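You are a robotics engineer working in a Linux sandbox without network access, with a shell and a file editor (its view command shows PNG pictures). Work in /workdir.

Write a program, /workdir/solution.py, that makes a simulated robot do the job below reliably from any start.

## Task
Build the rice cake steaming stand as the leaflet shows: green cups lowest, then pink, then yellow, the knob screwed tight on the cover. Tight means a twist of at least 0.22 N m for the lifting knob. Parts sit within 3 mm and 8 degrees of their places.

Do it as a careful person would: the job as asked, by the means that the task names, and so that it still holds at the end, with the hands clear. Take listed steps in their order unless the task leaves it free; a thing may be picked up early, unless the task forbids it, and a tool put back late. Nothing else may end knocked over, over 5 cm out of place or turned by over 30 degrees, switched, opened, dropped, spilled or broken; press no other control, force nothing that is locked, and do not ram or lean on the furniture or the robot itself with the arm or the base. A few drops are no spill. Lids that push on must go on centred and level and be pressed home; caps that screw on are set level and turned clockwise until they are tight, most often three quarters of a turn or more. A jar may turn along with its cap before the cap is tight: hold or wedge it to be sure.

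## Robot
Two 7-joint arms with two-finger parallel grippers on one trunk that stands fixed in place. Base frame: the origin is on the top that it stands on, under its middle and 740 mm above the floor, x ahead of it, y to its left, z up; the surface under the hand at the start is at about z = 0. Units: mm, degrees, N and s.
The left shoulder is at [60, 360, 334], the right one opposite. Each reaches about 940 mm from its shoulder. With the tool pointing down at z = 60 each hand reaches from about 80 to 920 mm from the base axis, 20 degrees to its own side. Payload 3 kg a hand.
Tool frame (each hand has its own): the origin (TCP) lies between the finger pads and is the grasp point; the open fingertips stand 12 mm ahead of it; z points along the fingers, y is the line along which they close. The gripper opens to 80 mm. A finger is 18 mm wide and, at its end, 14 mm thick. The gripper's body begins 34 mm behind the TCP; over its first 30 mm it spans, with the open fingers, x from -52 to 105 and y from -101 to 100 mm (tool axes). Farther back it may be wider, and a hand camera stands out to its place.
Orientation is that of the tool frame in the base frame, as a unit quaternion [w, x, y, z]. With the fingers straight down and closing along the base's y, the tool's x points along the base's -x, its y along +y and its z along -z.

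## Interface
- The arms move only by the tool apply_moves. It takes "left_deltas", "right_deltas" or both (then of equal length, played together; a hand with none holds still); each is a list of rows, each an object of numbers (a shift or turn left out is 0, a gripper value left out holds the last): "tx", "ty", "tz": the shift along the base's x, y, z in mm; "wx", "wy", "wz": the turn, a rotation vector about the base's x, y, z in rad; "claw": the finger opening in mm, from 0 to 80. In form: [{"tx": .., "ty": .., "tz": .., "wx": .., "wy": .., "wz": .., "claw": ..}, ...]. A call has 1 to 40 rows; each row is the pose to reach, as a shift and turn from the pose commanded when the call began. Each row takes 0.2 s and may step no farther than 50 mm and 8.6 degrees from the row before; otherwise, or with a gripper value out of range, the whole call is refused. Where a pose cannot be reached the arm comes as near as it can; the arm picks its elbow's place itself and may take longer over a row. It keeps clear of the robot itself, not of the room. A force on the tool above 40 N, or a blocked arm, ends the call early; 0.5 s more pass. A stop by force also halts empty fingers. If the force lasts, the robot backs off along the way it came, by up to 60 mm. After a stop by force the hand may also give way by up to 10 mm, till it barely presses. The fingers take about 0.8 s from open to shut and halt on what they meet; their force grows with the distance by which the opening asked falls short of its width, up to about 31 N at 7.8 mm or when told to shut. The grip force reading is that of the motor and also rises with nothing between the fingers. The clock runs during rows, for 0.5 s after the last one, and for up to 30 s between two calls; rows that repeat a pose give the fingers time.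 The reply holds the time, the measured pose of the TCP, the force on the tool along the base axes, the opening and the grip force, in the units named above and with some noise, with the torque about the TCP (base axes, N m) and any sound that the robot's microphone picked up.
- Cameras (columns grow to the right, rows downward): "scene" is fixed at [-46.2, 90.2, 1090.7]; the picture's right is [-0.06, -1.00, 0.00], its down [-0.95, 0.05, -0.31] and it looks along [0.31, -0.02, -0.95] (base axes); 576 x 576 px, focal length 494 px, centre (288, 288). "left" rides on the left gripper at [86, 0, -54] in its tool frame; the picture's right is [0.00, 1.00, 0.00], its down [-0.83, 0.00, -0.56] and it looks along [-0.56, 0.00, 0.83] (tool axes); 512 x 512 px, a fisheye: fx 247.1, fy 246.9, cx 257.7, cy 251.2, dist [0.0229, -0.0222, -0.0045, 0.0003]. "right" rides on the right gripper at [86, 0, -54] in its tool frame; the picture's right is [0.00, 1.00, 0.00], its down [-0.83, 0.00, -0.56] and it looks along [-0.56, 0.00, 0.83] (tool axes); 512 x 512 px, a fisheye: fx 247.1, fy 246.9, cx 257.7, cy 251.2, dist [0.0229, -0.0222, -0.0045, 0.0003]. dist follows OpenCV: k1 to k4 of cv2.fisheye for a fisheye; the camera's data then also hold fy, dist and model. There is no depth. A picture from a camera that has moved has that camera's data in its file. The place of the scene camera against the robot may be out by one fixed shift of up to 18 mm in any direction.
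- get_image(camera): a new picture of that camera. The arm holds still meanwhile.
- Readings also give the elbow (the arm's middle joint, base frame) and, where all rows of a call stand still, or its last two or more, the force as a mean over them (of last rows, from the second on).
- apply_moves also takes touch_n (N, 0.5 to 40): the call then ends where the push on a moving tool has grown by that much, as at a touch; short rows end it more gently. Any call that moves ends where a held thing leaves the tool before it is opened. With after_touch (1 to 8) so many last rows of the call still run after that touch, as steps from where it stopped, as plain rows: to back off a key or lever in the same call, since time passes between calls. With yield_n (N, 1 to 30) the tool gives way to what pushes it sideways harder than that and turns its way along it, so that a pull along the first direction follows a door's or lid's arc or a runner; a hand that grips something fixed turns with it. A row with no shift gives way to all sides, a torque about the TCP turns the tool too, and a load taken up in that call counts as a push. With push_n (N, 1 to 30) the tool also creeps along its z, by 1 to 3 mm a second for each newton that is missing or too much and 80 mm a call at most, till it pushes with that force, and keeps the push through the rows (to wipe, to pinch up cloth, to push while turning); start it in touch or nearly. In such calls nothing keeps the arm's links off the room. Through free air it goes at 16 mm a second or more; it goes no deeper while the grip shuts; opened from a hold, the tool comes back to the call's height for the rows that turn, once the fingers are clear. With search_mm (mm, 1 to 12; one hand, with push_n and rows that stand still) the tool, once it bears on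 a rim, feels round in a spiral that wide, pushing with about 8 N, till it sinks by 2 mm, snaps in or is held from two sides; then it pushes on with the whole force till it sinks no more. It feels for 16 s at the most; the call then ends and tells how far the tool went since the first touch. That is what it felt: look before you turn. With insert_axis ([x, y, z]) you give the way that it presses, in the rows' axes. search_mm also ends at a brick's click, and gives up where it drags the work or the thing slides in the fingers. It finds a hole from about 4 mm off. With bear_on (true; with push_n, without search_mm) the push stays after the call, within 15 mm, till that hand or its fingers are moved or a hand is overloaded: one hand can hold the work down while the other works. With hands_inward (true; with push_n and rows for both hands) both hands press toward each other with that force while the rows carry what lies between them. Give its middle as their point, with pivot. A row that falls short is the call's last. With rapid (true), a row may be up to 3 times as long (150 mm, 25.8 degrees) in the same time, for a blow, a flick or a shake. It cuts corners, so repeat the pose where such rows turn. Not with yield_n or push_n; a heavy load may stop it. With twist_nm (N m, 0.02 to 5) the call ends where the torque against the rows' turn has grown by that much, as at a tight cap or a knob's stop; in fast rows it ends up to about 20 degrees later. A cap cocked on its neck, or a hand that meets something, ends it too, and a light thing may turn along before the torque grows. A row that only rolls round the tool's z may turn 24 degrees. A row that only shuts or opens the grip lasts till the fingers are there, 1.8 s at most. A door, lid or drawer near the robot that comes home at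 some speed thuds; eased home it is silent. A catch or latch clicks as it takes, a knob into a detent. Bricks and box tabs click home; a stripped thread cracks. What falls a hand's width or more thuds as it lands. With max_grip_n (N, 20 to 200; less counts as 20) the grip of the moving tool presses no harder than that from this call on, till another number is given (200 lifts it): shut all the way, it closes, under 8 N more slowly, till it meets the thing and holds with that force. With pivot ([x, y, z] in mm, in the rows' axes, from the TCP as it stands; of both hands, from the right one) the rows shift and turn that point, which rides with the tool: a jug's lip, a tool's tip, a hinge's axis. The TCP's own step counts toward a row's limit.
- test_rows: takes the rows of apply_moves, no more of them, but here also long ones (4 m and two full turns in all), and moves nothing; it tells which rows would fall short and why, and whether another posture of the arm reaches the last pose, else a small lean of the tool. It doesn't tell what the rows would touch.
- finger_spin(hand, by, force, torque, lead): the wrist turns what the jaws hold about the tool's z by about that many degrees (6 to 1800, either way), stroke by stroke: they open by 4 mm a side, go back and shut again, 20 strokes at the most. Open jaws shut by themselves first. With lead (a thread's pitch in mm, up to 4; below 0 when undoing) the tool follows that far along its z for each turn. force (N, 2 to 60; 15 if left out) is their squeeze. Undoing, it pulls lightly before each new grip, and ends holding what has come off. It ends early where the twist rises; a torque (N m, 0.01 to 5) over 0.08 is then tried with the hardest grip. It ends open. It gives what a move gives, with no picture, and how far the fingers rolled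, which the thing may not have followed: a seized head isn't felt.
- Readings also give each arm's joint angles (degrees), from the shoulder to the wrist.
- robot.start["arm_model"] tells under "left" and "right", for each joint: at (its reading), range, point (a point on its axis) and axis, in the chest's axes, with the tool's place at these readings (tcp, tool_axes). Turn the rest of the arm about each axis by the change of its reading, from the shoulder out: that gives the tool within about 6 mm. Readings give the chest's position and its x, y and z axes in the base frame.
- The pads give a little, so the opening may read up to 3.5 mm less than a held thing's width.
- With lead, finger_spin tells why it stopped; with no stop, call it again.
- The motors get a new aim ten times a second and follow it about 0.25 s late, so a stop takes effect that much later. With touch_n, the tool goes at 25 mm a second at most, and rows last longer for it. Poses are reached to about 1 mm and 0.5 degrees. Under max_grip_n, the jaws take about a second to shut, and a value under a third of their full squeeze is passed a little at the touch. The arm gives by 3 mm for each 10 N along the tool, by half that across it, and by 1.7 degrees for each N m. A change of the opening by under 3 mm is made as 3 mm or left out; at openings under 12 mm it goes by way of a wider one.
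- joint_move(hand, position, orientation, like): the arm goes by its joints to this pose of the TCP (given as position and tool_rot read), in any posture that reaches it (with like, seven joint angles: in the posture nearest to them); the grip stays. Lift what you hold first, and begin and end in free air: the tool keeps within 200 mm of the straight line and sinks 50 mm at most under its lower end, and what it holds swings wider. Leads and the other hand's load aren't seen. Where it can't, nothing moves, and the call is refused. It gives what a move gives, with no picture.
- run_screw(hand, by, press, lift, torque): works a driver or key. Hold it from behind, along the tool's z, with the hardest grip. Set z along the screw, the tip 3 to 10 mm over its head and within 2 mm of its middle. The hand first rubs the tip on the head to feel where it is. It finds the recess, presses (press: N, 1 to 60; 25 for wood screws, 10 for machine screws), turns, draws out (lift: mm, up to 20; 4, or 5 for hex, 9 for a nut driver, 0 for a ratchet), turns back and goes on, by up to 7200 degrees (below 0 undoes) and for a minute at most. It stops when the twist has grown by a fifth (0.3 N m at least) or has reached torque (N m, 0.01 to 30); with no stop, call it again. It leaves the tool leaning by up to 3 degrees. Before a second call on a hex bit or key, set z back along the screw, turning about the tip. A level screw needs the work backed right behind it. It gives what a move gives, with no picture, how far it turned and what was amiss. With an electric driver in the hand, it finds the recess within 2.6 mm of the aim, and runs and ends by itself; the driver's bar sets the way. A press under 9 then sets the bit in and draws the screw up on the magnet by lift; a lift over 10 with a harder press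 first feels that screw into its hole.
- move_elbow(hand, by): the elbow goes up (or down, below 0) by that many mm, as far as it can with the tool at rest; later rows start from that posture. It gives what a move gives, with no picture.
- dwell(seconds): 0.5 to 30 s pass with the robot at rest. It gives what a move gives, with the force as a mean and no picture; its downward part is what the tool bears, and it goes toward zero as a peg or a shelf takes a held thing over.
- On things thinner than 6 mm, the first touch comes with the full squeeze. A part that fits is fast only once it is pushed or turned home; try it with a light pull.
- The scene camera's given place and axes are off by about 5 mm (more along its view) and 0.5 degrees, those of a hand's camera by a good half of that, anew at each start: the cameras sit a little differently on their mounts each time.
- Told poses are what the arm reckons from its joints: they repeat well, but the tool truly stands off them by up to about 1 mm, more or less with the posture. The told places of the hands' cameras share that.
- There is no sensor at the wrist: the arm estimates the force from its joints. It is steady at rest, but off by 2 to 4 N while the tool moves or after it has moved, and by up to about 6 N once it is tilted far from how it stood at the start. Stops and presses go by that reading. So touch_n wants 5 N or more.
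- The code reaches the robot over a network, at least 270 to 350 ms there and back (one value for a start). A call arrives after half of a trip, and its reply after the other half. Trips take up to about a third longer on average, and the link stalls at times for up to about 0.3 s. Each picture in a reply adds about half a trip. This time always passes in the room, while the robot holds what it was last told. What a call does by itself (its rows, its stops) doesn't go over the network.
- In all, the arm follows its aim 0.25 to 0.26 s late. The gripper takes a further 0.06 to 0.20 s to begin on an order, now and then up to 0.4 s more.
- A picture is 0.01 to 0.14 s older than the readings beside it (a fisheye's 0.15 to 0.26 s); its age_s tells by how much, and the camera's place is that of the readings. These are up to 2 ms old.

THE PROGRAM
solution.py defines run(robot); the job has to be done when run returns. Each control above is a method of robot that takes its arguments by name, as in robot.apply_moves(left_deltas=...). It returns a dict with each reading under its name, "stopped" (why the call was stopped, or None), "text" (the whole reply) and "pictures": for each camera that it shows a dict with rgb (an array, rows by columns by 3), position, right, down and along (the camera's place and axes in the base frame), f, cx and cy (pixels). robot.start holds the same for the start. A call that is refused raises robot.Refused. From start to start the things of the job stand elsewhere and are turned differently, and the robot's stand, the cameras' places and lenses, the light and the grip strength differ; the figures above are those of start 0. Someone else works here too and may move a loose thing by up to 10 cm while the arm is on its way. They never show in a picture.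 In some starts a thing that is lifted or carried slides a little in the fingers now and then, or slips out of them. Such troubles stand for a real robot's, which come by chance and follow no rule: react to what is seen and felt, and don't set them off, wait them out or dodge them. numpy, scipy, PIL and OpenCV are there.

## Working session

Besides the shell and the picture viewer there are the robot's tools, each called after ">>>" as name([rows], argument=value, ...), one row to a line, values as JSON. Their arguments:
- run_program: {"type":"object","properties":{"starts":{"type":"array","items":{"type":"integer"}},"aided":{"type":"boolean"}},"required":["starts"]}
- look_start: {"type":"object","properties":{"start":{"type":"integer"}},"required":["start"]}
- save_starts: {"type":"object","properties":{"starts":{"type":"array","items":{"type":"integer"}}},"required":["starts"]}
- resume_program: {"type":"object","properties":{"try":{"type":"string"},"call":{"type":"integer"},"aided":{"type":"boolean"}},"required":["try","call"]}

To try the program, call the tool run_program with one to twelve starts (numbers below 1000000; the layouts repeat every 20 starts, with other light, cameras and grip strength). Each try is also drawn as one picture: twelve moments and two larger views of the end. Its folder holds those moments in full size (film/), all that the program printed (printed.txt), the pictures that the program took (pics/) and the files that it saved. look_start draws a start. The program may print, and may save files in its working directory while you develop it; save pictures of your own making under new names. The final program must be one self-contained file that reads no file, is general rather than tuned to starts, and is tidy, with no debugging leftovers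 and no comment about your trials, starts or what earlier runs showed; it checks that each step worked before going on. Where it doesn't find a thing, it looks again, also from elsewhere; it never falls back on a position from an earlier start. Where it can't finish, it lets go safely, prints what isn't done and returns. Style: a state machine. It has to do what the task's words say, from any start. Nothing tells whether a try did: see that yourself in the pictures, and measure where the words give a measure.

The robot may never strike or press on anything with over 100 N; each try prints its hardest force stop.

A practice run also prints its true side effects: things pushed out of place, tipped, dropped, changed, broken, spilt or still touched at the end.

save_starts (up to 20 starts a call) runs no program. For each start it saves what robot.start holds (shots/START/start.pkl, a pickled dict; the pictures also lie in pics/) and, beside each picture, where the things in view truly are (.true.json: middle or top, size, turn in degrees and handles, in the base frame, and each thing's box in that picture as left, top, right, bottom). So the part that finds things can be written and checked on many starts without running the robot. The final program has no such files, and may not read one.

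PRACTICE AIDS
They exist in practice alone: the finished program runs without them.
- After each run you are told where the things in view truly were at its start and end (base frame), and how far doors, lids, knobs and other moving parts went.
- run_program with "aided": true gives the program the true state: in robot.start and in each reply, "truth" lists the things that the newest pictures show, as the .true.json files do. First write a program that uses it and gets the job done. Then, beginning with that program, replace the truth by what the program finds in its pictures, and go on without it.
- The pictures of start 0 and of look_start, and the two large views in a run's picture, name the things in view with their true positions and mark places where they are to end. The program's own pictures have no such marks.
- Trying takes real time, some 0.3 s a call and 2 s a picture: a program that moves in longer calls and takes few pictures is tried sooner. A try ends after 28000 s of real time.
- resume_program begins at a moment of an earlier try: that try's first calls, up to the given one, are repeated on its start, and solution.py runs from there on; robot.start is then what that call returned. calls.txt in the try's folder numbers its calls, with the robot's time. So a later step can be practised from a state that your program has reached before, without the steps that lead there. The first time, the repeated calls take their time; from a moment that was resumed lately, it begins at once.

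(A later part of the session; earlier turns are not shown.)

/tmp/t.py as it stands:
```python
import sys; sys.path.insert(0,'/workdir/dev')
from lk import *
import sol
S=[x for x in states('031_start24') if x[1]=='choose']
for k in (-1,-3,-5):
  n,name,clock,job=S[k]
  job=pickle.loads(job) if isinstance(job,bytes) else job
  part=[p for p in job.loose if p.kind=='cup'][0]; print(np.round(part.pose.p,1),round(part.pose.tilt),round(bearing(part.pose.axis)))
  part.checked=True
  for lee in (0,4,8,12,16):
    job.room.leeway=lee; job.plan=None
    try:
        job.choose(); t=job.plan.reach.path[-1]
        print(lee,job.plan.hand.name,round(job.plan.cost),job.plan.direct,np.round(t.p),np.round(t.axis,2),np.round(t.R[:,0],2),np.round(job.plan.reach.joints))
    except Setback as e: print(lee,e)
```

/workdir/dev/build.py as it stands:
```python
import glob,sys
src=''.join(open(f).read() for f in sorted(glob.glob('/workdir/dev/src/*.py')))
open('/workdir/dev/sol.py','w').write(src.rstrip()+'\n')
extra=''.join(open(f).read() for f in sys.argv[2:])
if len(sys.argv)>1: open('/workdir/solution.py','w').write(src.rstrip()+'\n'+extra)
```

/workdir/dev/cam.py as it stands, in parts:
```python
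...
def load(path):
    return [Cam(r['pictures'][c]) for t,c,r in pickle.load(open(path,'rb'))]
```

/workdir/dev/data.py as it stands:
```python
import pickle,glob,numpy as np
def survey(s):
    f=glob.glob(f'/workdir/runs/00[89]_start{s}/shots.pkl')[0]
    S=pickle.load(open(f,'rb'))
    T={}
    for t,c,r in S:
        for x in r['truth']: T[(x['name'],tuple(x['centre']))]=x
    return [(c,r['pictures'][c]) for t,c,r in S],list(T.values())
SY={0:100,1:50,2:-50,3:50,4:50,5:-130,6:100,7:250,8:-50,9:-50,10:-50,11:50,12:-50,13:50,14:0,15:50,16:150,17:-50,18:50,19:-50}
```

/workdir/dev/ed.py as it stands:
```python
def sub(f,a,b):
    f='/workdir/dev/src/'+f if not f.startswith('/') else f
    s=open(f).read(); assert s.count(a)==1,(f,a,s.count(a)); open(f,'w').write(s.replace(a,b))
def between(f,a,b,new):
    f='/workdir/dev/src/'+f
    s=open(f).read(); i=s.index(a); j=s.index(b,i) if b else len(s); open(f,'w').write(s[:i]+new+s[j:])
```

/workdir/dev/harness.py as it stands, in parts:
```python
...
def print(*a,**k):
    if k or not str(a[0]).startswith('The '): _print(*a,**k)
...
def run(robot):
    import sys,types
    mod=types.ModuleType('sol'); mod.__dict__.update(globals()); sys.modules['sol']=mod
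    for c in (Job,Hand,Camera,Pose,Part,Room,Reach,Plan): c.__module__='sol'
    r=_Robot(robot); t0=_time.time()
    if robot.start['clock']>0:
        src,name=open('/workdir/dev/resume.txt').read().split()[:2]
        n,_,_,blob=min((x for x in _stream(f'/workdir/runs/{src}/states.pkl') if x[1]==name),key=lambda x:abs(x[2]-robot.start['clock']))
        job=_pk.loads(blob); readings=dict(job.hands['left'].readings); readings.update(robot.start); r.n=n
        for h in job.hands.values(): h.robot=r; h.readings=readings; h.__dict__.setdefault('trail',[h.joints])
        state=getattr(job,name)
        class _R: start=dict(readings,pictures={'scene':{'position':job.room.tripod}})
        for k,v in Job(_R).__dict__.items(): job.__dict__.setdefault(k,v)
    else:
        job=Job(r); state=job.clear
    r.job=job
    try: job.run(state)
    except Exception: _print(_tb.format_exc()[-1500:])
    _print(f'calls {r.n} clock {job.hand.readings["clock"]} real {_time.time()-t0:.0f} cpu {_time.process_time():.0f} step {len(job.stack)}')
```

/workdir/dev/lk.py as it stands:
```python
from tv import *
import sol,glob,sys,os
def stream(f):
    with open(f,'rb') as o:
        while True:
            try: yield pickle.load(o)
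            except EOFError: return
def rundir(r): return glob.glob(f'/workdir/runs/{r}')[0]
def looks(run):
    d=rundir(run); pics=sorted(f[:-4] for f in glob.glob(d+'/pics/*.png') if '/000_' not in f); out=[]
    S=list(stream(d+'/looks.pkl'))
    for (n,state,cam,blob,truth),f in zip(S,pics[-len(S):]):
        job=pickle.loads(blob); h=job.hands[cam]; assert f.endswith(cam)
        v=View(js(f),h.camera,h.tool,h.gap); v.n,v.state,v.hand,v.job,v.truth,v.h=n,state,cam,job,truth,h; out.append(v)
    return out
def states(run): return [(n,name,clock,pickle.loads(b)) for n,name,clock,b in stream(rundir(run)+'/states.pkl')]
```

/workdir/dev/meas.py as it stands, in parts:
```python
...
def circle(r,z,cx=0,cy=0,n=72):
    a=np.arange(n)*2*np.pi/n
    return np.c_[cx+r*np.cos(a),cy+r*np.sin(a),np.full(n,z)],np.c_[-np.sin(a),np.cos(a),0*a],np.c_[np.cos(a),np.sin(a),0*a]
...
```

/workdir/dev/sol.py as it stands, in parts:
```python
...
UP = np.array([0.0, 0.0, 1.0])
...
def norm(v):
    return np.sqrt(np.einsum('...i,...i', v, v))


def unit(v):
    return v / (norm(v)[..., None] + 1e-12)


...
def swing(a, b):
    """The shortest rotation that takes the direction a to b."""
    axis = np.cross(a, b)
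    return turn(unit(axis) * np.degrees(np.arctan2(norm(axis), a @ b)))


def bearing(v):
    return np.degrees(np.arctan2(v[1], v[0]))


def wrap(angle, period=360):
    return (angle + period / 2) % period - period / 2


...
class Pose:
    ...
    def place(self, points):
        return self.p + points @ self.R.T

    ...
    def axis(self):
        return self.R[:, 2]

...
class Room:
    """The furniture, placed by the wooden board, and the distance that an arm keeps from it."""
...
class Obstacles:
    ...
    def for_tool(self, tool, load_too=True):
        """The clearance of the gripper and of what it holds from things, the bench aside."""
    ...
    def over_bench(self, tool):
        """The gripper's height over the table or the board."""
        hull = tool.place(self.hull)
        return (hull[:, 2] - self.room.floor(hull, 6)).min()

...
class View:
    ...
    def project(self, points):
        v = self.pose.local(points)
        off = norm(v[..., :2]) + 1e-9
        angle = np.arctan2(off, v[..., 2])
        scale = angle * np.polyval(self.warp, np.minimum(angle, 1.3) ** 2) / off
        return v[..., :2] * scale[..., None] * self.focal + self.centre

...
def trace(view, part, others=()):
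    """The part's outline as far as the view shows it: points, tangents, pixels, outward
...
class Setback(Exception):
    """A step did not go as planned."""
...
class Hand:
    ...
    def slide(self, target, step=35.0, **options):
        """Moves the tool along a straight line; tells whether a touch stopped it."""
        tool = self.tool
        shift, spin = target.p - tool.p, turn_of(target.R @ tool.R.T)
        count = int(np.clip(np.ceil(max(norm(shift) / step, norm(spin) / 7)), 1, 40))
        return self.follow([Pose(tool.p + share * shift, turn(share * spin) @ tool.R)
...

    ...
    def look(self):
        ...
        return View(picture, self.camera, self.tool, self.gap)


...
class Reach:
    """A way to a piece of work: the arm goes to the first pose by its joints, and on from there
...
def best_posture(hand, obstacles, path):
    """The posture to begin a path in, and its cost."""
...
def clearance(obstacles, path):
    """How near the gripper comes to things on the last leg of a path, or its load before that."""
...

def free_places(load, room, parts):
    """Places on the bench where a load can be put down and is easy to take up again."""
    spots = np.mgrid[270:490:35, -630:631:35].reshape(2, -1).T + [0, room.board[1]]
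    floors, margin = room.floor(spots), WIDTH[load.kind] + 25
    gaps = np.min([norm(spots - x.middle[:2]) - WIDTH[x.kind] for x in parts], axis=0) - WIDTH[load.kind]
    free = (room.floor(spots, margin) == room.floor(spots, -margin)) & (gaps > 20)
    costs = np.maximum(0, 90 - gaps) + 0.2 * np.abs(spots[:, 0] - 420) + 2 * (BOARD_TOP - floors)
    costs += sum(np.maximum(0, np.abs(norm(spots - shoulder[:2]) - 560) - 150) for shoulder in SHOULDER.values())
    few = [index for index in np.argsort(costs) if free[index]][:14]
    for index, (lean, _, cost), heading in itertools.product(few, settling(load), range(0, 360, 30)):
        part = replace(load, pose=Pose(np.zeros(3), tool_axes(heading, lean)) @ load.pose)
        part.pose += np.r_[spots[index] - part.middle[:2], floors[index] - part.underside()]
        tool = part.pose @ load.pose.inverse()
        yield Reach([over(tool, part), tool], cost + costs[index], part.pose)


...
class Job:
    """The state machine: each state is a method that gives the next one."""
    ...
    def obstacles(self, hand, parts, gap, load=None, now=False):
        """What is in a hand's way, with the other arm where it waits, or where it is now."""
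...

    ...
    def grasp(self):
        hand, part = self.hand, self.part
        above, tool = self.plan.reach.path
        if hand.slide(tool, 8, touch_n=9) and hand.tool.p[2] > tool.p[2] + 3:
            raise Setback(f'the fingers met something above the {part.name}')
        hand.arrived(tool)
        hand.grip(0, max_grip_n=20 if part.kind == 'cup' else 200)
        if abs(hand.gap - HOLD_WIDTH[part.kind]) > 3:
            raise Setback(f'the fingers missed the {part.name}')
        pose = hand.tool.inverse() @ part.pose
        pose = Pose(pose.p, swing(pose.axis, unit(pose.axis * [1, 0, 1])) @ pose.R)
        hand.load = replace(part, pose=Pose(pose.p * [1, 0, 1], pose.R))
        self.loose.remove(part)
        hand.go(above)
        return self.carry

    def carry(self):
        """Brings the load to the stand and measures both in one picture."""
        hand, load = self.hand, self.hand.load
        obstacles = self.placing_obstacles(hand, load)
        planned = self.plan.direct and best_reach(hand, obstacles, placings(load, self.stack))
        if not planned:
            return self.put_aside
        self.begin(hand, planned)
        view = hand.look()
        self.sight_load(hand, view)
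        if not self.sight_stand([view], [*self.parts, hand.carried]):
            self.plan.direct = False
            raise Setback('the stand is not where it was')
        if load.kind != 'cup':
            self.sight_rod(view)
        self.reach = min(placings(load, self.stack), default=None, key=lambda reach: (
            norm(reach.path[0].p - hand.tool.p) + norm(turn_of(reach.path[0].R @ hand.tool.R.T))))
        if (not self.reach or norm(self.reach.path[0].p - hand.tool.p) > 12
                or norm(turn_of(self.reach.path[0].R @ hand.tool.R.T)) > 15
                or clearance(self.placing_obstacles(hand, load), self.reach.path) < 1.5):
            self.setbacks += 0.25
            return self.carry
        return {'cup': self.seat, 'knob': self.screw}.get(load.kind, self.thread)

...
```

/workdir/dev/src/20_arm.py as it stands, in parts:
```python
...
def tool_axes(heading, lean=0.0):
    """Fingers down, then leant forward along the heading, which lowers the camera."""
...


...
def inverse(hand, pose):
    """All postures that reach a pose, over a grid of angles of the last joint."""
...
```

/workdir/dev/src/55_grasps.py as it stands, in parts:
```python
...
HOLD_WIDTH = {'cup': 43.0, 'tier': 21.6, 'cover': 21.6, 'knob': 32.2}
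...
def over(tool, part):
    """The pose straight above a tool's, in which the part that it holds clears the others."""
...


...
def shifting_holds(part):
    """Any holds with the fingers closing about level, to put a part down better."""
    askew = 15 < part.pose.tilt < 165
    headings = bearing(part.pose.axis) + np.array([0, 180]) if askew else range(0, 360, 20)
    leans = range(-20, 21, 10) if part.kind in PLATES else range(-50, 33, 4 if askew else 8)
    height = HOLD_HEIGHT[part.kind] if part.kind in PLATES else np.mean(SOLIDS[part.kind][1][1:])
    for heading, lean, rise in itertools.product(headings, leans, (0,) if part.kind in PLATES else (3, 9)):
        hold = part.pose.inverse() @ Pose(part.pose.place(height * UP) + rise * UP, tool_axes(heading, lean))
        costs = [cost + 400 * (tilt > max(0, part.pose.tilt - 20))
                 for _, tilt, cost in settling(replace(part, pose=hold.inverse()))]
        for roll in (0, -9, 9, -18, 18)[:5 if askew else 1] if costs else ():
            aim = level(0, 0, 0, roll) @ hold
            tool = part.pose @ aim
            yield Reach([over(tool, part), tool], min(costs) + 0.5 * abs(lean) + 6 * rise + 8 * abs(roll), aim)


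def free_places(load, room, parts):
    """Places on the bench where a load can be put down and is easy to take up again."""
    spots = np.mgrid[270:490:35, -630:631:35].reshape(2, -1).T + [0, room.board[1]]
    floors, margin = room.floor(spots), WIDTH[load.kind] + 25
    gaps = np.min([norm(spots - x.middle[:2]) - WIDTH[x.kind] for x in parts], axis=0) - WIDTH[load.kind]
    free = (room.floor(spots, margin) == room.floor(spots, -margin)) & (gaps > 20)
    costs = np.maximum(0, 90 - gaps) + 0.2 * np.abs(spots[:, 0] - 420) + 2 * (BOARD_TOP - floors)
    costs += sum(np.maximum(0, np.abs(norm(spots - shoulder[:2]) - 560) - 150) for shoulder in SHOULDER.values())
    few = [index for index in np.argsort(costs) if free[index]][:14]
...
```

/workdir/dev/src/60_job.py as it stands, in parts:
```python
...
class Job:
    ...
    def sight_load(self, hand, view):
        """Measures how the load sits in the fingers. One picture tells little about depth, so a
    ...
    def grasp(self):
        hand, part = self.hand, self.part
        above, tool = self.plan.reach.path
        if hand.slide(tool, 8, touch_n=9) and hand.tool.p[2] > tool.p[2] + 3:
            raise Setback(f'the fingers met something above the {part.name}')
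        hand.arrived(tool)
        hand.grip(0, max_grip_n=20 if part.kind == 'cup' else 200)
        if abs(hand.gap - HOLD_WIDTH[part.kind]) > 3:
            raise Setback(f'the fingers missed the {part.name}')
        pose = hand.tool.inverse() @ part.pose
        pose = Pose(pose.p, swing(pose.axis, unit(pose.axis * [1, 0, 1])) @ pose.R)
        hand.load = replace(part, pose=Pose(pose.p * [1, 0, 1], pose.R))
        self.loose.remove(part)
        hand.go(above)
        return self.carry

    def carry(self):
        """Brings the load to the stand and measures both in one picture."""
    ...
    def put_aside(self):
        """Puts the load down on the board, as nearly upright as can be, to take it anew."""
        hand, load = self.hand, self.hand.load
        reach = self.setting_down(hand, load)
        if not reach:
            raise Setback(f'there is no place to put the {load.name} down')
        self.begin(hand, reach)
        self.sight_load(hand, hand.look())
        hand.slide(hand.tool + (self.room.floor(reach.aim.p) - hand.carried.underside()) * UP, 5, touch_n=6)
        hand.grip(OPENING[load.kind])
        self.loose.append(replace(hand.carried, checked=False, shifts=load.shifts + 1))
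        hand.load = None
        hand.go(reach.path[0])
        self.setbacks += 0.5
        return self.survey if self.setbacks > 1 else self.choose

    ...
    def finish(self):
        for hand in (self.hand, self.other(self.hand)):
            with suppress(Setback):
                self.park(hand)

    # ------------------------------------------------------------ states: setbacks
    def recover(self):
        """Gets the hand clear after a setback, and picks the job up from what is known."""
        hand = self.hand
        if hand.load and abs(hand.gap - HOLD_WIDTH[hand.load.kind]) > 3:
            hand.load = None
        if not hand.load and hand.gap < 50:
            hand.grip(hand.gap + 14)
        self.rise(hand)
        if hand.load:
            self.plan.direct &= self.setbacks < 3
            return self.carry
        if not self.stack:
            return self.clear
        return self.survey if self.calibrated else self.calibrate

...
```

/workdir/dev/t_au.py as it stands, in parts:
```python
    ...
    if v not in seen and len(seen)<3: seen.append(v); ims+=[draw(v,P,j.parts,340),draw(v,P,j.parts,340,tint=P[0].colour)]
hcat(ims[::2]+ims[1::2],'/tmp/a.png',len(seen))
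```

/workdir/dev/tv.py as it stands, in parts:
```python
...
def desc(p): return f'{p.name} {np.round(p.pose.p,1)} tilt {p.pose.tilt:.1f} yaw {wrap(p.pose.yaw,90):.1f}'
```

```bash
cd /workdir/dev; cat > /tmp/e.py <<'E'
from ed import *
sub('55_grasps.py','''            yield Reach([over(tool, part), tool], min(costs) + 0.5 * abs(lean) + 6 * rise + 8 * abs(roll), aim)
''','''            yield Reach([over(tool, part), tool], min(costs) + 0.5 * abs(lean) + 6 * rise + 8 * abs(roll), aim)
    if part.kind == 'cup' and 30 < part.pose.tilt < 110:
        yield from endwise_holds(part)


def endwise_holds(cup):
    """Holds on a lying cup from rim to foot, for where the gripper has no room across it."""
    for side, lean in itertools.product((90, -90), range(-32, 33, 8)):
        tool = Pose(cup.pose.place(18 * UP) - 4 * UP, tool_axes(bearing(cup.pose.axis) + side, lean))
        yield Reach([over(tool, cup), tool], 450 + 0.5 * abs(lean), cup.pose.inverse() @ tool)
''')
sub('60_job.py','''        if abs(hand.gap - HOLD_WIDTH[part.kind]) > 3:
            raise Setback(f'the fingers missed the {part.name}')
        pose = hand.tool.inverse() @ part.pose
        pose = Pose(pose.p, swing(pose.axis, unit(pose.axis * [1, 0, 1])) @ pose.R)
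        hand.load = replace(part, pose=Pose(pose.p * [1, 0, 1], pose.R))
''','''        pose = hand.tool.inverse() @ part.pose
        endwise = abs(pose.axis[1]) > 0.45
        if abs(hand.gap - HOLD_WIDTH[part.kind]) > (17 if endwise else 3):
            raise Setback(f'the fingers missed the {part.name}')
        if not endwise:         # the fingers centre the part and set it square
            pose = Pose(pose.p * [1, 0, 1], swing(pose.axis, unit(pose.axis * [1, 0, 1])) @ pose.R)
        hand.load = replace(part, pose=pose)
''')
sub('60_job.py',"        if hand.load and abs(hand.gap - HOLD_WIDTH[hand.load.kind]) > 3:","        if hand.load and hand.gap < 0.6 * HOLD_WIDTH[hand.load.kind]:")
sub('60_job.py',"""        self.sight_load(hand, hand.look())
        hand.slide(hand.tool + (self.room""","""        with suppress(Setback):
            self.sight_load(hand, hand.look())
        hand.slide(hand.tool + (self.room""")
E
PYTHONPATH=. python3 /tmp/e.py; python3 build.py x harness.py; python3 /tmp/t.py 2>&1 | tail -30 | cut -c1-200; ./lg 031_start24 | grep -m3 -B1 "no yellow"; grep -h "slipped" -B1 ../runs/0[23]*/log.txt | grep -o " g [0-9.]* " | tr '\n' ' '
```

```text
[ 234.2 -376.2    9.2] 53 -94
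0 no yellow cup can be reached
4 right 716 True [ 233. -398.   26.] [ 0.07  0.74 -0.67] [-0.14  0.67  0.73] [-108.  -26.   75.  174.   63.   77.  -12.]
8 right 680 True [ 233. -398.   26.] [ 0.07  0.74 -0.67] [-0.14  0.67  0.73] [-108.  -26.   75.  174.   63.   77.  -12.]
12 right 659 True [ 233. -398.   26.] [ 0.06  0.74 -0.67] [0.03 0.67 0.74] [-107.  -25.   74.  174.   62.   75.   -1.]
16 right 633 True [ 233. -398.   26.] [ 0.06  0.74 -0.67] [0.03 0.67 0.74] [-107.  -25.   74.  174.   62.   75.   -1.]
[ 234.2 -377.4   10.1] 48 -98
0 no yellow cup can be reached
4 left 1386 False [ 234. -393.   33.] [-0.37 -0.42 -0.83] [-0.19 -0.84  0.51] [  26.   82.   70.   81.  -56.   43. -196.]
8 right 869 False [ 231. -393.   27.] [ 0.1   0.76 -0.64] [-0.22  0.65  0.73] [-114.  -34.   82.  174.   69.   85.  -21.]
12 right 788 True [ 231. -400.   30.] [-0.06  0.33 -0.94] [0.31 0.9  0.3 ] [ -37.    9.   -4.  160. -152.  -29. -139.]
16 right 714 True [ 231. -398.   28.] [-0.06  0.33 -0.94] [0.31 0.9  0.3 ] [ -26.    9.  -14.  161. -149.  -29. -143.]
[ 234.2 -376.3    9.1] 53 -95
0 no yellow cup can be reached
4 right 661 True [ 232. -400.   28.] [ 0.08  0.74 -0.67] [-0.13  0.68  0.72] [-109.  -28.   75.  174.   64.   78.  -12.]
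8 right 700 True [ 232. -398.   26.] [ 0.08  0.74 -0.67] [-0.13  0.68  0.72] [-110.  -30.   77.  174.   66.   80.  -13.]
12 right 676 True [ 232. -398.   26.] [ 0.06  0.74 -0.67] [0.04 0.67 0.74] [-108.  -26.   74.  174.   63.   76.   -1.]
16 right 648 True [ 232. -398.   26.] [ 0.06  0.74 -0.67] [0.04 0.67 0.74] [-108.  -26.   74.  174.   63.   76.   -1.]
--- choose @393 step 15
!!! setback no yellow cup can be reached
--
--- choose @413 step 15
!!! setback no yellow cup can be reached
--
--- choose @435 step 15
!!! setback no yellow cup can be reached
 g 18.8   g 0.0   g 0.0   g 0.0   g 8.9   g 34.8   g 16.6   g 24.8   g 5.9   g 22.9   g 18.6   g 28.8   g 0.0  
```

```bash
cd /workdir/dev; cat > /tmp/t2.py <<'E'
import sys; sys.path.insert(0,'/workdir/dev')
from lk import *
import sol
S=[x for x in states('031_start24') if x[1]=='choose']
n,name,clock,job=S[-1]
job=pickle.loads(job) if isinstance(job,bytes) else job
job.room.leeway=0
part=[p for p in job.loose if p.kind=='cup'][0]
others=[o for o in job.parts if o is not part]
print(job.room.board)
for hand in job.hands.values():
    ob=job.obstacles(hand,others,56)
    for h in endwise_holds(part):
        t=h.path[-1]
        print(hand.name,'gap %.1f'%clearance(ob,h.path),'tool %.1f bench %.1f above %.1f'%(ob.for_tool(t,False),ob.over_bench(t),ob.for_tool(h.path[0])),np.round(t.p),np.round(t.axis,2),np.round(t.R[:,0],2),round(best_posture(hand,ob,h.path)[1],0))
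E
python3 /tmp/t2.py 2>&1 | tail -40 | cut -c1-200
```

```text
[377.  45.]
left gap -51.7 tool 22.6 bench -12.9 above 16.9 [ 233. -390.   16.] [-0.53  0.04 -0.85] [-0.85  0.06  0.53] inf
left gap -50.4 tool 11.4 bench -12.6 above 3.9 [ 233. -390.   16.] [-0.41  0.03 -0.91] [-0.91  0.07  0.41] inf
left gap -48.0 tool 1.3 bench -12.0 above -6.2 [ 233. -390.   16.] [-0.27  0.02 -0.96] [-0.96  0.07  0.28] inf
left gap -44.5 tool -8.5 bench -11.1 above -15.2 [ 233. -390.   16.] [-0.14  0.01 -0.99] [-0.99  0.07  0.14] inf
left gap -39.9 tool -16.0 bench -10.0 above -23.5 [ 233. -390.   16.] [ 0.  0. -1.] [-1.    0.07  0.  ] inf
left gap -44.5 tool -25.8 bench -11.1 above -32.5 [ 233. -390.   16.] [ 0.14 -0.01 -0.99] [-0.99  0.07 -0.14] inf
left gap -48.0 tool -33.3 bench -12.0 above -37.9 [ 233. -390.   16.] [ 0.27 -0.02 -0.96] [-0.96  0.07 -0.28] inf
left gap -50.4 tool -38.3 bench -12.6 above -40.7 [ 233. -390.   16.] [ 0.41 -0.03 -0.91] [-0.91  0.07 -0.41] inf
left gap -51.7 tool -40.7 bench -12.9 above -41.0 [ 233. -390.   16.] [ 0.53 -0.04 -0.85] [-0.85  0.06 -0.53] inf
left gap -51.7 tool -2.9 bench -12.9 above -7.4 [ 233. -390.   16.] [ 0.53 -0.04 -0.85] [ 0.85 -0.06  0.53] inf
left gap -50.4 tool 4.3 bench -12.6 above -2.2 [ 233. -390.   16.] [ 0.41 -0.03 -0.91] [ 0.91 -0.07  0.41] inf
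left gap -48.0 tool 12.5 bench -12.0 above 5.6 [ 233. -390.   16.] [ 0.27 -0.02 -0.96] [ 0.96 -0.07  0.28] inf
left gap -44.5 tool 22.8 bench -11.1 above 15.0 [ 233. -390.   16.] [ 0.14 -0.01 -0.99] [ 0.99 -0.07  0.14] inf
left gap -39.9 tool 33.0 bench -10.0 above 26.0 [ 233. -390.   16.] [ 0.  0. -1.] [ 1.   -0.07  0.  ] inf
left gap -44.5 tool 40.7 bench -11.1 above 34.7 [ 233. -390.   16.] [-0.14  0.01 -0.99] [ 0.99 -0.07 -0.14] inf
left gap -48.0 tool 48.2 bench -12.0 above 41.5 [ 233. -390.   16.] [-0.27  0.02 -0.96] [ 0.96 -0.07 -0.28] inf
left gap -50.4 tool 56.4 bench -12.6 above 49.6 [ 233. -390.   16.] [-0.41  0.03 -0.91] [ 0.91 -0.07 -0.41] inf
left gap -51.7 tool 65.4 bench -12.9 above 58.5 [ 233. -390.   16.] [-0.53  0.04 -0.85] [ 0.85 -0.06 -0.53] inf
right gap -51.7 tool 22.6 bench -12.9 above 16.9 [ 233. -390.   16.] [-0.53  0.04 -0.85] [-0.85  0.06  0.53] 350.0
right gap -50.4 tool 11.4 bench -12.6 above 3.9 [ 233. -390.   16.] [-0.41  0.03 -0.91] [-0.91  0.07  0.41] inf
right gap -48.0 tool 1.3 bench -12.0 above -6.2 [ 233. -390.   16.] [-0.27  0.02 -0.96] [-0.96  0.07  0.28] 608.0
right gap -44.5 tool -8.5 bench -11.1 above -15.2 [ 233. -390.   16.] [-0.14  0.01 -0.99] [-0.99  0.07  0.14] 483.0
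right gap -39.9 tool -16.0 bench -10.0 above -23.5 [ 233. -390.   16.] [ 0.  0. -1.] [-1.    0.07  0.  ] inf
right gap -44.5 tool -25.8 bench -11.1 above -32.5 [ 233. -390.   16.] [ 0.14 -0.01 -0.99] [-0.99  0.07 -0.14] inf
right gap -48.0 tool -33.3 bench -12.0 above -37.9 [ 233. -390.   16.] [ 0.27 -0.02 -0.96] [-0.96  0.07 -0.28] inf
right gap -50.4 tool -38.3 bench -12.6 above -40.7 [ 233. -390.   16.] [ 0.41 -0.03 -0.91] [-0.91  0.07 -0.41] inf
right gap -51.7 tool -40.7 bench -12.9 above -41.0 [ 233. -390.   16.] [ 0.53 -0.04 -0.85] [-0.85  0.06 -0.53] inf
right gap -51.7 tool -2.9 bench -12.9 above -7.4 [ 233. -390.   16.] [ 0.53 -0.04 -0.85] [ 0.85 -0.06  0.53] inf
right gap -50.4 tool 4.3 bench -12.6 above -2.2 [ 233. -390.   16.] [ 0.41 -0.03 -0.91] [ 0.91 -0.07  0.41] inf
right gap -48.0 tool 12.5 bench -12.0 above 5.6 [ 233. -390.   16.] [ 0.27 -0.02 -0.96] [ 0.96 -0.07  0.28] inf
right gap -44.5 tool 22.8 bench -11.1 above 15.0 [ 233. -390.   16.] [ 0.14 -0.01 -0.99] [ 0.99 -0.07  0.14] inf
right gap -39.9 tool 33.0 bench -10.0 above 26.0 [ 233. -390.   16.] [ 0.  0. -1.] [ 1.   -0.07  0.  ] inf
right gap -44.5 tool 40.7 bench -11.1 above 34.7 [ 233. -390.   16.] [-0.14  0.01 -0.99] [ 0.99 -0.07 -0.14] 467.0
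right gap -48.0 tool 48.2 bench -12.0 above 41.5 [ 233. -390.   16.] [-0.27  0.02 -0.96] [ 0.96 -0.07 -0.28] 590.0
right gap -50.4 tool 56.4 bench -12.6 above 49.6 [ 233. -390.   16.] [-0.41  0.03 -0.91] [ 0.91 -0.07 -0.41] inf
right gap -51.7 tool 65.4 bench -12.9 above 58.5 [ 233. -390.   16.] [-0.53  0.04 -0.85] [ 0.85 -0.06 -0.53] 365.0
```

```bash
cd /workdir/dev; cat > /tmp/e.py <<'E'
from ed import *
between('55_grasps.py',"    if part.kind == 'cup' and 30 < part.pose.tilt < 110:","def free_places","\n\n")
between('60_job.py',"        pose = hand.tool.inverse() @ part.pose\n        endwise","        self.loose.remove(part)",'''        if abs(hand.gap - HOLD_WIDTH[part.kind]) > 3:
            raise Setback(f'the fingers missed the {part.name}')
        pose = hand.tool.inverse() @ part.pose
        pose = Pose(pose.p, swing(pose.axis, unit(pose.axis * [1, 0, 1])) @ pose.R)
        hand.load = replace(part, pose=Pose(pose.p * [1, 0, 1], pose.R))
''')
sub('60_job.py',"        if hand.load and hand.gap < 0.6 * HOLD_WIDTH[hand.load.kind]:","        if hand.load and abs(hand.gap - HOLD_WIDTH[hand.load.kind]) > 3:")
E
PYTHONPATH=. python3 /tmp/e.py
sed -i "s/        state=getattr(job,name)/        state=getattr(job,name); job.room.__dict__.setdefault('leeway',0)/" harness.py
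python3 build.py x harness.py; echo "031_start24 choose" > resume.txt
cat > ../solution.py <<'E'
import sys,pickle,numpy as np
sys.path.insert(0,'/workdir/dev')
from sol import *
def run(robot):
    job=Job(robot); job.room=Room((377,45),job.room.tripod) if 0 else job.room
E
python3 build.py x harness.py; sed -n '/^def shifting_holds/,/^def free_places/p' src/55_grasps.py | tail -8
```

```text
                 for _, tilt, cost in settling(replace(part, pose=hold.inverse()))]
        for roll in (0, -9, 9, -18, 18)[:5 if askew else 1] if costs else ():
            aim = level(0, 0, 0, roll) @ hold
            tool = part.pose @ aim
            yield Reach([over(tool, part), tool], min(costs) + 0.5 * abs(lean) + 6 * rise + 8 * abs(roll), aim)


def free_places(load, room, parts):
```

>>> resume_program(try="031_start24", call=393)

```text
start 24: the program ran to its end; ended at 1103 s after 162 calls; force stops 0; side effects: none; picture: runs/032_start24/film.png
truly, at the start (base frame, mm): steaming tier middle [250.0, 441.0, 36.0], turned -49.0 degrees; green cake cup middle [392.0, -146.0, 29.0], turned -123.0 degrees; green cake cup middle [193.0, -58.0, 19.0], turned -48.0 degrees; green cake cup middle [503.0, -387.0, 16.0], turned 82.0 degrees; green cake cup middle [197.0, -272.0, 16.0], turned -109.0 degrees; steaming tier middle [544.0, 407.0, 35.0], turned 13.0 degrees; pink cake cup middle [395.0, -389.0, 16.0], turned -165.0 degrees; pink cake cup middle [273.0, -288.0, 29.0], turned 11.0 degrees; pink cake cup middle [390.0, -68.0, 29.0], turned 174.0 degrees; pink cake cup middle [455.0, -163.0, 29.0], turned -90.0 degrees; steaming tier middle [223.0, 202.0, 36.0], turned 3.0 degrees; yellow cake cup middle [235.0, -388.0, 19.0],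 turned 105.0 degrees; yellow cake cup middle [455.0, -319.0, 29.0], turned -90.0 degrees; yellow cake cup middle [514.0, -129.0, 29.0], turned 91.0 degrees; yellow cake cup middle [370.0, -241.0, 29.0], turned -90.0 degrees; drip cover middle [492.0, 189.0, 25.0], turned 173.0 degrees
truly, at the end (base frame, mm): steaming tier middle [306.0, 50.0, 146.0], turned 89.0 degrees; green cake cup middle [339.0, 17.0, 42.0], turned -60.0 degrees; green cake cup middle [272.0, 18.0, 42.0], turned 90.0 degrees; steaming tier middle [306.0, 50.0, 102.0], turned -1.0 degrees; pink cake cup middle [339.0, 16.0, 86.0], turned -142.0 degrees; pink cake cup middle [273.0, 17.0, 86.0], turned -123.0 degrees; pink cake cup middle [273.0, 85.0, 86.0], turned 2.0 degrees; steaming tier middle [306.0, 50.0, 58.0], turned -1.0 degrees; yellow cake cup middle [340.0, 15.0, 130.0], turned 138.0 degrees; yellow cake cup middle [272.0, 17.0, 130.0], turned -168.0 degrees; yellow cake cup middle [273.0, 86.0, 130.0], turned 102.0 degrees; drip cover middle [306.0, 50.0, 179.0], turned 179.0 degrees; lifting knob middle [306.0, 50.0, 203.0], turned -14.0 degrees; snake plant middle [610.0, -690.0, 250.0], turned -60.0 degrees
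Setback: no yellow cup can be reached.
Setback: the right hand fell short.
calls 554 clock 1102.7 real 911 cpu 15 step 18
```

```bash
cd /workdir/dev; W=230 ./lg 032_start24 | awk '/^--- approach/{c++} c>=1&&c<=3' | grep -v "look\|cpu\|  | \|find_placed" | sed -E "s/stopped in row ([0-9]+) \(\w+ hand\): the force on the tool changed.*/STOP\1/; s/'//g" | awk '/--- survey/{s=1} /--- choose/{s=0} !s' | cut -c1-190 | head -48
```

```text
--- approach @413 step 15
414 804s joint l [21,38,30,86,-32,68,63] -> [581.3,-97.5,216.3] [21,38,30,85,-32,68,64] g 56.2 F [1.3,1.0,1.5] T 0.03
415 806s joint l [2,-1,-2,110,-20,68,25] -> [626.6,408.5,413.3] [-1,-2,1,111,-20,68,25] g 56.2 F [-2.0,2.0,2.0] T -0.12
416 809s joint l [-10,-45,-50,140,-34,75,29] -> [197.9,735.8,359.0] [-13,-43,-48,140,-32,74,28] g 56.2 F [-0.6,1.1,0.5] T 0.1
417 811s apply r {claw: 56.0} -> [366.0,-616.9,359.0] [-2,-33,-33,141,-19,68,16] g 56.2 F [-0.4,-0.3,0.8] T -0.28
418 814s joint r [-56,-31,22,158,23,74,2] -> [317.5,-487.2,251.5] [-55,-31,21,158,23,74,2] g 56.2 F [0.5,-0.1,0.3] T -0.24
419 joint_move REFUSED it found no way there; nothing moved {hand: ,position: [232.6,-398.2,103.0],like: [-109.7,-29.6,77.0,173.9,65.1,79.2,-13.0],orientation: [-0.2,0.6,0.7,0.3]}
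419 820s apply r {tx: -84.91,ty: 89.05,tz: -148.49,wx: 0.44,wy: 0.12,wz: -0.54} -> [233.5,-399.4,103.5] [-109,-28,76,174,64,78,-13] g 56.2 F [-0.1,-0.6,0.6] T -0.16
    mark[approach] 0.85 yellow cup [236.3,-376.7,8.6] t52.8 y-2.9
    yellow cup [236.3,-376.7,8.6] t52.8 y-2.9
--- grasp @420 step 15
421 825s apply r {tx: 1.4,ty: 0.89,tz: -78.28,wy: 0.01} -> [235.3,-398.0,25.8] [-147,-35,121,166,80,76,-26] g 56.2 F [-0.7,-0.3,0.6] T -0.26
422 827s apply r {claw: 0.0} -> [235.2,-398.0,26.0] [-147,-35,121,166,80,75,-26] g 41.4 F [-0.7,-0.2,0.6] T -0.21
423 828s apply r {tx: -2.61,ty: -0.15,tz: 77.01,wz: -0.01} -> [234.0,-397.9,52.7] [-138,-28,109,170,74,73,-21] g 41.4 F [-0.4,-0.6,-0.8] T -0.32 right hand out of reach,approached as far as 
424 829s apply r {tx: -1.41,ty: -0.25,tz: 50.31,wz: -0.01} -> [234.0,-398.0,52.6] [-138,-28,109,170,74,73,-21] g 41.4 F [-0.4,-0.6,-0.9] T -0.32 right hand out of reach,approached as far as 
!!! setback the right hand fell short
--- recover @424 step 15
425 831s apply r {tz: 49.55} -> [233.4,-397.6,102.2] [-110,-29,77,174,65,78,-13] g 41.4 F [-0.3,0.3,-0.4] T -0.35
--- carry @425 step 15
426 833s joint r [-67,-23,52,167,50,70,10] -> [296.2,-358.7,142.6] [-66,-22,50,167,50,70,10] g 41.4 F [-1.4,-0.6,-1.5] T -0.46
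427 835s joint r [-24,-17,26,161,36,62,33] -> [341.0,-290.0,171.5] [-25,-17,27,161,36,63,33] g 41.4 F [0.1,0.3,0.2] T -0.31
428 838s joint r [19,-11,0,155,21,54,57] -> [366.3,-205.4,180.2] [18,-11,1,155,22,55,56] g 41.4 F [0.9,-0.5,-0.3] T -0.23
429 840s joint r [63,-5,-25,148,7,46,80] -> [369.2,-104.2,177.6] [62,-5,-25,148,7,47,80] g 41.4 F [0.6,-0.6,0.0] T -0.32
430 842s joint r [106,0,-51,142,-8,38,103] -> [339.0,16.8,187.8] [92,0,-38,142,-8,39,103] g 41.4 F [0.5,-0.7,0.9] T -0.23
    load yellow cup [1.3,0.4,27.3] t175.3 y-13.6 rod base [306.9,50.1,14.0] t0.0 y-0.8 top tier [306.8,50.7,124.2] t0.7 y-1.9
--- seat @431 step 15
432 844s apply r {tx: -1.24,ty: -0.13,tz: -22.98,wx: 0.01,wy: 0.01} -> [338.3,16.6,164.7] [92,4,-37,143,-4,34,101] g 41.4 F [-0.6,0.8,0.4] T -0.51
433 846s apply r {tx: -0.54,ty: 0.07,tz: -11.88} -> [337.2,17.2,152.5] [91,6,-36,143,-2,32,100] g 41.4 F [-0.5,0.4,1.1] T -0.27
--- release @433 step 15
434 847s apply r {claw: 56.0} -> [337.2,17.2,152.5] [91,6,-36,143,-2,32,100] g 55.5 F [-0.6,0.5,1.3] T -0.28
435 848s apply r {tx: 1.45,ty: -1.34,tz: 35.32} -> [338.8,14.9,188.0] [91,0,-37,143,-8,38,103] g 55.5 F [-0.7,0.3,-0.1] T -0.33
    yellow cup [340.3,15.4,115.5] t0.0 y38.3
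--- audit @436 step 16
437 851s joint r [90,7,-34,127,-1,60,49] -> [343.8,40.7,218.3] [88,7,-32,127,-1,60,49] g 55.5 F [1.2,-0.5,0.2] T -0.25
438 853s joint r [88,14,-31,112,6,82,-5] -> [319.1,71.3,255.9] [89,14,-32,112,6,82,-5] g 55.5 F [0.2,-0.5,-0.4] T -0.21
--- choose @439 step 16
--- approach @439 step 16
440 856s apply r {claw: 44.0} -> [319.2,71.3,255.9] [89,14,-32,112,6,81,-5] g 43.7 F [0.2,-0.5,0.0] T -0.2
441 858s joint r [67,45,-18,90,18,47,-5] -> [490.7,188.7,92.0] [67,45,-18,90,18,48,-5] g 43.7 F [-1.1,-0.1,0.9] T -0.25
    mark[approach] 1.00 cover [493.2,189.4,14.0] t0.0 y-3.0
    cover [493.2,189.4,14.0] t0.0 y-3.0
--- grasp @442 step 16
443 862s apply r {tx: 2.53,ty: 0.68,tz: -59.96,wx: 0.01} -> [493.5,189.3,32.2] [65,52,-16,88,19,43,-6] g 43.7 F [-0.8,-0.5,1.1] T -0.15
444 863s apply r {claw: 0.0} -> [493.4,189.2,31.8] [65,52,-16,88,19,43,-6] g 21.5 F [-0.8,-0.3,1.2] T -0.17
445 864s apply r {tx: -2.32,ty: -0.77,tz: 60.2} -> [491.1,188.1,91.7] [66,45,-17,91,17,47,-5] g 21.5 F [-1.5,0.8,-1.8] T -0.18
--- carry @445 step 16
446 866s joint r [67,50,-17,80,17,52,11] -> [493.9,227.2,97.6] [68,50,-19,80,18,53,10] g 21.5 F [-0.5,0.6,-1.3] T -0.23
447 868s joint r [59,10,-2,121,0,48,8] -> [366.1,119.0,231.4] [61,10,-4,121,1,48,8] g 21.5 F [0.3,0.6,-1.6] T -0.15
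```

```bash
cd /workdir/dev; cat > /tmp/t.py <<'E'
import re,glob,sys
sys.path.insert(0,'/workdir/dev')
from lk import *
for run in ['031_start20','031_start21','031_start23','031_start27','027_start11']:
    S=list(states(run))
    idx=[i for i,x in enumerate(S) if x[1]=='thread']
    for k,i in enumerate(idx):
        if S[i+1][1]=='recover':
            for j in (i,idx[k+1]):
                job=S[j][3]; job=pickle.loads(job) if isinstance(job,bytes) else job
                w=job.reach.path[-1]; h=job.hand
                plate=w@h.load.pose
                print(run,S[j][0],S[j+1][1],h.name,h.load.name,'tool',np.round(w.p[:2],1),'head %.1f'%bearing(-w.R[:,0]),'rod',np.round(job.stack[0].pose.p[:2],1),'yaw %.1f'%job.stack[0].pose.yaw,'load',np.round(h.load.pose.p,1),'bore in tool %.1f'%wrap(bearing(h.load.pose.R[:,0]),90),'tilt',np.round(h.load.pose.axis[:2]*57.3,1))
E
python3 /tmp/t.py 2>&1 | cut -c1-200; cat src/40_vision.py | sed -n 1,60p | head -5 >/dev/null
```

```text
031_start20 57 recover right tier tool [305.7 100.6] head 70.1 rod [305.1 100.4] yaw -0.1 load [ 0.2  0.4 36.7] bore in tool -19.8 tilt [0.3 0.1]
031_start20 65 release right tier tool [305.5 100.6] head 70.2 rod [305.2 100.2] yaw -0.2 load [ 0.3  0.1 35.7] bore in tool -19.6 tilt [0.3 0.1]
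031_start21 524 recover right cover tool [305.   50.6] head 74.7 rod [304.7  50.4] yaw -2.0 load [ 0.3  0.3 18.3] bore in tool -13.3 tilt [-0.  -0.3]
031_start21 532 release right cover tool [305.3  51.4] head 76.3 rod [304.8  50.4] yaw -1.1 load [ 1.3  0.4 18.7] bore in tool -12.6 tilt [-0.5 -0.3]
031_start23 390 recover right cover tool [305.   50.8] head 44.9 rod [304.8  50.3] yaw -0.3 load [ 0.5 -0.2 17.6] bore in tool -44.8 tilt [-0. -0.]
031_start23 398 release right cover tool [305.1  50.8] head 49.8 rod [304.9  50.7] yaw -0.8 load [ 0.4  0.1 18.9] bore in tool -39.4 tilt [-0.5 -0.1]
031_start27 173 recover left tier tool [306.6 249.1] head 20.4 rod [306.4 249.1] yaw 0.4 load [-6.3  0.2 35.9] bore in tool 20.3 tilt [10.1 -0.2]
031_start27 181 release left tier tool [306.6 249.2] head 20.3 rod [306.2 249. ] yaw 0.4 load [-5.6  0.1 36. ] bore in tool 20.1 tilt [ 9.6 -0.1]
027_start11 162 recover left tier tool [305.   49.3] head -1.1 rod [304.9  50.4] yaw -1.1 load [ 0.2  1.1 36.8] bore in tool 0.0 tilt [-0.2 -0.1]
027_start11 170 release left tier tool [304.7  50.1] head 0.8 rod [304.8  50.6] yaw 0.7 load [ 0.   0.5 36.3] bore in tool 0.0 tilt [-0.2 -0.1]
```

```bash
cd /workdir/dev; for s in 26 27; do echo == $s; W=3000 ./lg 031_start$s | grep -E "^!!!|^    \| |knob|^--- (survey|inspect)" | sed -E 's/^    \| .*(knob [^|]*).*/   survey: \1/; s/^    \| .*/   survey: no knob/' | cut -c1-130 | grep -v find_placed; done
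```

```text
== 26
--- survey @39 step 1
   survey: knob [539.0,118.9,8.3] t60.5 y-11.1
--- inspect @381 step 17
    knob [537.0,118.9,10.0] t74.5 y-1.5
    mark[approach] 0.66 knob [538.8,119.2,8.4] t73.9 y-1.6
    knob [538.8,119.2,8.4] t73.9 y-1.6
    load knob [20.2,0.0,6.1] t99.5 y-0.3 rod base [304.5,100.7,14.0] t0.0 y-0.8 top cover [304.9,100.7,168.0] t0.0 y-0.6
--- inspect @401 step 17
    knob [439.0,-178.7,21.3] t59.7 y21.4
    mark[approach] 0.76 knob [439.1,-179.4,21.7] t59.5 y21.8
    knob [439.1,-179.4,21.7] t59.5 y21.8
    load knob [-14.6,-0.0,16.1] t130.2 y-8.6 rod base [304.5,100.7,14.0] t0.0 y-0.8 top cover [304.9,100.7,168.0] t0.0 y-0.6
--- inspect @423 step 17
    knob [421.8,-109.3,20.7] t48.1 y38.8
    mark[approach] 0.81 knob [422.0,-109.4,20.1] t47.8 y38.3
    knob [422.0,-109.4,20.1] t47.8 y38.3
    load knob [-14.0,-0.0,17.0] t133.9 y3.8 rod base [304.5,100.7,14.0] t0.0 y-0.8 top cover [304.9,100.7,168.0] t0.0 y-0.6
--- survey @440 step 17
   survey: no knob
!!! setback no knob is in sight
--- survey @452 step 17
   survey: knob [396.5,-110.4,21.6] t60.5 y-21.9
--- inspect @463 step 17
    knob [396.2,-110.6,21.7] t62.3 y-35.2
    mark[approach] 0.72 knob [396.5,-111.1,22.8] t62.0 y-35.3
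    knob [396.5,-111.1,22.8] t62.0 y-35.3
    load knob [-14.1,-0.0,16.6] t131.8 y-4.0 rod base [305.1,100.6,14.0] t0.0 y-0.8 top cover [305.4,100.6,167.9] t0.1 y-1.0
--- survey @484 step 17
   survey: knob [444.3,-222.2,14.0] t0.0 y0.1
--- inspect @496 step 17
    knob [444.4,-223.1,14.0] t0.0 y-0.1
    mark[approach] 0.68 knob [444.6,-223.1,14.0] t0.0 y-0.1
    knob [444.6,-223.1,14.0] t0.0 y-0.1
    load knob [0.0,-0.3,21.5] t179.6 y6.7 rod base [304.6,100.1,14.0] t0.0 y1.0 top cover [304.5,100.2,167.6] t0.2 y-1.1
    knob [304.4,100.2,193.5] t0.0 y-29.0
    mark[review] 0.75 knob [304.4,101.0,190.1] t0.1 y-1.1
== 27
--- survey @36 step 1
   survey: knob [550.6,258.8,0.0] t0.0 y-0.1
--- inspect @105 step 4
--- inspect @110 step 4
!!! setback the tier did not go over the rod
--- inspect @382 step 16
--- inspect @410 step 17
    knob [549.9,258.6,0.0] t0.0 y-0.1
    mark[approach] 0.86 knob [549.3,258.5,-0.0] t0.0 y-0.2
    knob [549.3,258.5,-0.0] t0.0 y-0.2
    load knob [-1.1,-0.0,28.8] t177.9 y19.8 rod base [305.7,250.0,14.0] t0.0 y-0.0 top cover [306.1,250.3,168.0] t0.0 y0.1
--- inspect @430 step 17
    knob [420.7,54.7,20.2] t47.7 y-43.3
    mark[approach] 0.82 knob [421.3,54.0,19.7] t47.6 y-43.6
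    knob [421.3,54.0,19.7] t47.6 y-43.6
    load knob [-15.8,-0.0,15.8] t130.2 y-1.1 rod base [305.7,250.0,14.0] t0.0 y-0.0 top cover [306.1,250.3,168.0] t0.0 y0.1
--- inspect @448 step 17
!!! setback the knob is not where it was
    knob [410.5,102.0,14.7] t0.4 y-0.4
--- survey @454 step 17
   survey: knob [406.3,103.1,33.0] t98.0 y-8.2
--- inspect @465 step 17
    knob [405.9,103.3,32.3] t98.8 y-6.4
    mark[approach] 0.64 knob [406.5,101.9,34.0] t98.3 y-6.9
    knob [406.5,101.9,34.0] t98.3 y-6.9
    load knob [-19.1,-0.0,2.2] t87.2 y0.2 rod base [305.5,250.4,14.0] t0.0 y-0.0 top cover [305.9,250.6,167.5] t0.1 y-0.1
--- survey @487 step 17
   survey: no knob
!!! setback no knob is in sight
--- survey @499 step 17
   survey: knob [414.9,-98.2,29.6] t94.7 y-12.9
--- inspect @510 step 17
    knob [417.4,-100.3,21.6] t60.0 y-14.2
    mark[approach] 0.54 knob [417.0,-100.3,22.2] t59.9 y-14.1
    knob [417.0,-100.3,22.2] t59.9 y-14.1
    load knob [-15.0,-0.0,15.6] t130.4 y8.8 rod base [305.5,250.8,14.0] t0.0 y-0.0 top cover [305.8,251.0,167.3] t0.4 y0.1
--- survey @527 step 17
   survey: knob [396.8,-108.1,30.9] t98.4 y-7.4
--- inspect @538 step 17
    knob [411.0,-110.2,14.0] t0.0 y0.2
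    mark[approach] 0.58 knob [410.8,-110.7,14.0] t0.0 y0.2
    knob [410.8,-110.7,14.0] t0.0 y0.2
    load knob [-0.7,0.3,20.3] t179.4 y-43.8 rod base [305.7,249.9,14.0] t0.0 y0.9 top cover [306.1,249.9,167.5] t0.4 y-0.3
    knob [304.9,250.2,193.5] t0.0 y0.9
    mark[review] 0.69 knob [305.8,249.7,190.1] t0.6 y-0.3
```

```bash
cd /workdir/dev; cat tv.py | cut -c1-200 | head -30; cat > /tmp/t.py <<'E'
import sys; sys.path.insert(0,'/workdir/dev')
from lk import *
from tv import *
ims=[]
for run,lo,hi in (('031_start26',401,441),('031_start27',430,449)):
    V=looks(run); S=list(states(run))
    for v in V:
        if lo<v.n<=hi and v.state in('inspect','approach','put_aside'):
            nxt=[x for x in S if x[0]>=v.n][0][3]; job=pickle.loads(nxt) if isinstance(nxt,bytes) else nxt
            h=v.job.hands[v.hand]
            part=replace(h.load,pose=v.tool@h.load.pose) if v.state=='put_aside' else job.part
            print(run,v.n,v.state,desc(part))
            c=v.project(part.middle).astype(int); r=int(247*32/norm(part.middle-v.pose.p))
            im=np.clip(v.smooth,0,255).astype('uint8'); im=(255*(im/255.)**0.55).astype('uint8')
            k=280/(2*r); im=cv2.resize(im[c[1]-r:c[1]+r,c[0]-r:c[0]+r],(280,280),interpolation=cv2.INTER_CUBIC)
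            pts=trace(v,part,())[0]
            for q in v.project(pts) if pts.shape[-1]==3 else pts: cv2.circle(im,tuple(int(x) for x in (q-c+r+0.5)*k),1,(0,255,0),-1)
            ims.append(im)
while len(ims)%4: ims.append(0*ims[0])
cv2.imwrite('/tmp/a.png',np.vstack([np.hstack(ims[i:i+4]) for i in range(0,len(ims),4)])[...,::-1])
E
python3 /tmp/t.py 2>&1 | tail -20
```

```text
from sol import *
import pickle,json
from PIL import Image
from cam import hcat
from data import survey,SY
_u,_,_v=np.linalg.svd(np.array([[0,-.83,-.56],[1,0,0],[0,-.56,.83]])); RC=_u@_v
def mkview(pic,camera,gap=80):
    v=View(pic,camera,None,gap); R=v.told.R@RC.T; v.tool=Pose(v.told.p-R@CAMERA_AT,R); return v
def js(f):
    d=json.load(open(f+'.json')); d['rgb']=np.array(Image.open(f+'.png').convert('RGB')); return d
def shots(run): return [r['pictures'][c] for t,c,r in pickle.load(open(f'/workdir/runs/{run}/shots.pkl','rb'))]
def draw(view,parts,others=(),size=500,crop=True,tint=None,gamma=1):
    U=[trace(view,p,others) for p in parts]
    u=np.concatenate([t[2] for t in U]+[np.zeros((0,2))]); e=np.concatenate([t[4] for t in U]+[np.zeros(0,bool)])
    if crop and len(u): lo=u.min(0)-10; sz=(u.max(0)-u.min(0)).max()+20
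    else: lo=np.zeros(2); sz=512
    sc=size/sz
    src=(255*(view.rgb/255)**gamma).astype(np.uint8) if tint is None else np.repeat((view.tint(tint)*255).astype(np.uint8)[...,None],3,2)
    im=cv2.warpAffine(src,np.array([[sc,0,-lo[0]*sc],[0,sc,-lo[1]*sc]]),(size,size),flags=cv2.INTER_CUBIC)
    for a,b in zip(u,e): cv2.circle(im,tuple(np.round((a-lo)*sc).astype(int)),1,(255,0,255) if b else (0,120,255),-1)
    return Image.fromarray(im)
def desc(p): return f'{p.name} {np.round(p.pose.p,1)} tilt {p.pose.tilt:.1f} yaw {wrap(p.pose.yaw,90):.1f}'
031_start26 405 inspect knob [ 439.  -178.7   21.3] tilt 59.7 yaw 21.4
031_start26 408 inspect knob [ 439.  -178.7   21.3] tilt 59.7 yaw 21.4
031_start26 412 approach knob [ 439.1 -179.4   21.7] tilt 59.5 yaw 21.8
031_start26 420 put_aside knob [ 410.5 -117.1   73.9] tilt 0.2 yaw 21.4
031_start26 425 inspect knob [ 421.8 -109.3   20.7] tilt 48.1 yaw 38.8
031_start26 428 inspect knob [ 421.8 -109.3   20.7] tilt 48.1 yaw 38.8
031_start26 431 approach knob [ 422.  -109.4   20.1] tilt 47.8 yaw 38.3
031_start26 437 put_aside knob [ 410.4 -116.9   73.8] tilt 0.1 yaw -26.4
031_start27 432 inspect knob [420.7  54.7  20.2] tilt 47.7 yaw -43.3
031_start27 435 inspect knob [420.7  54.7  20.2] tilt 47.7 yaw -43.3
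031_start27 438 approach knob [421.3  54.   19.7] tilt 47.6 yaw -43.6
031_start27 445 put_aside knob [410.2  99.7  73.6] tilt 0.2 yaw -1.0
```

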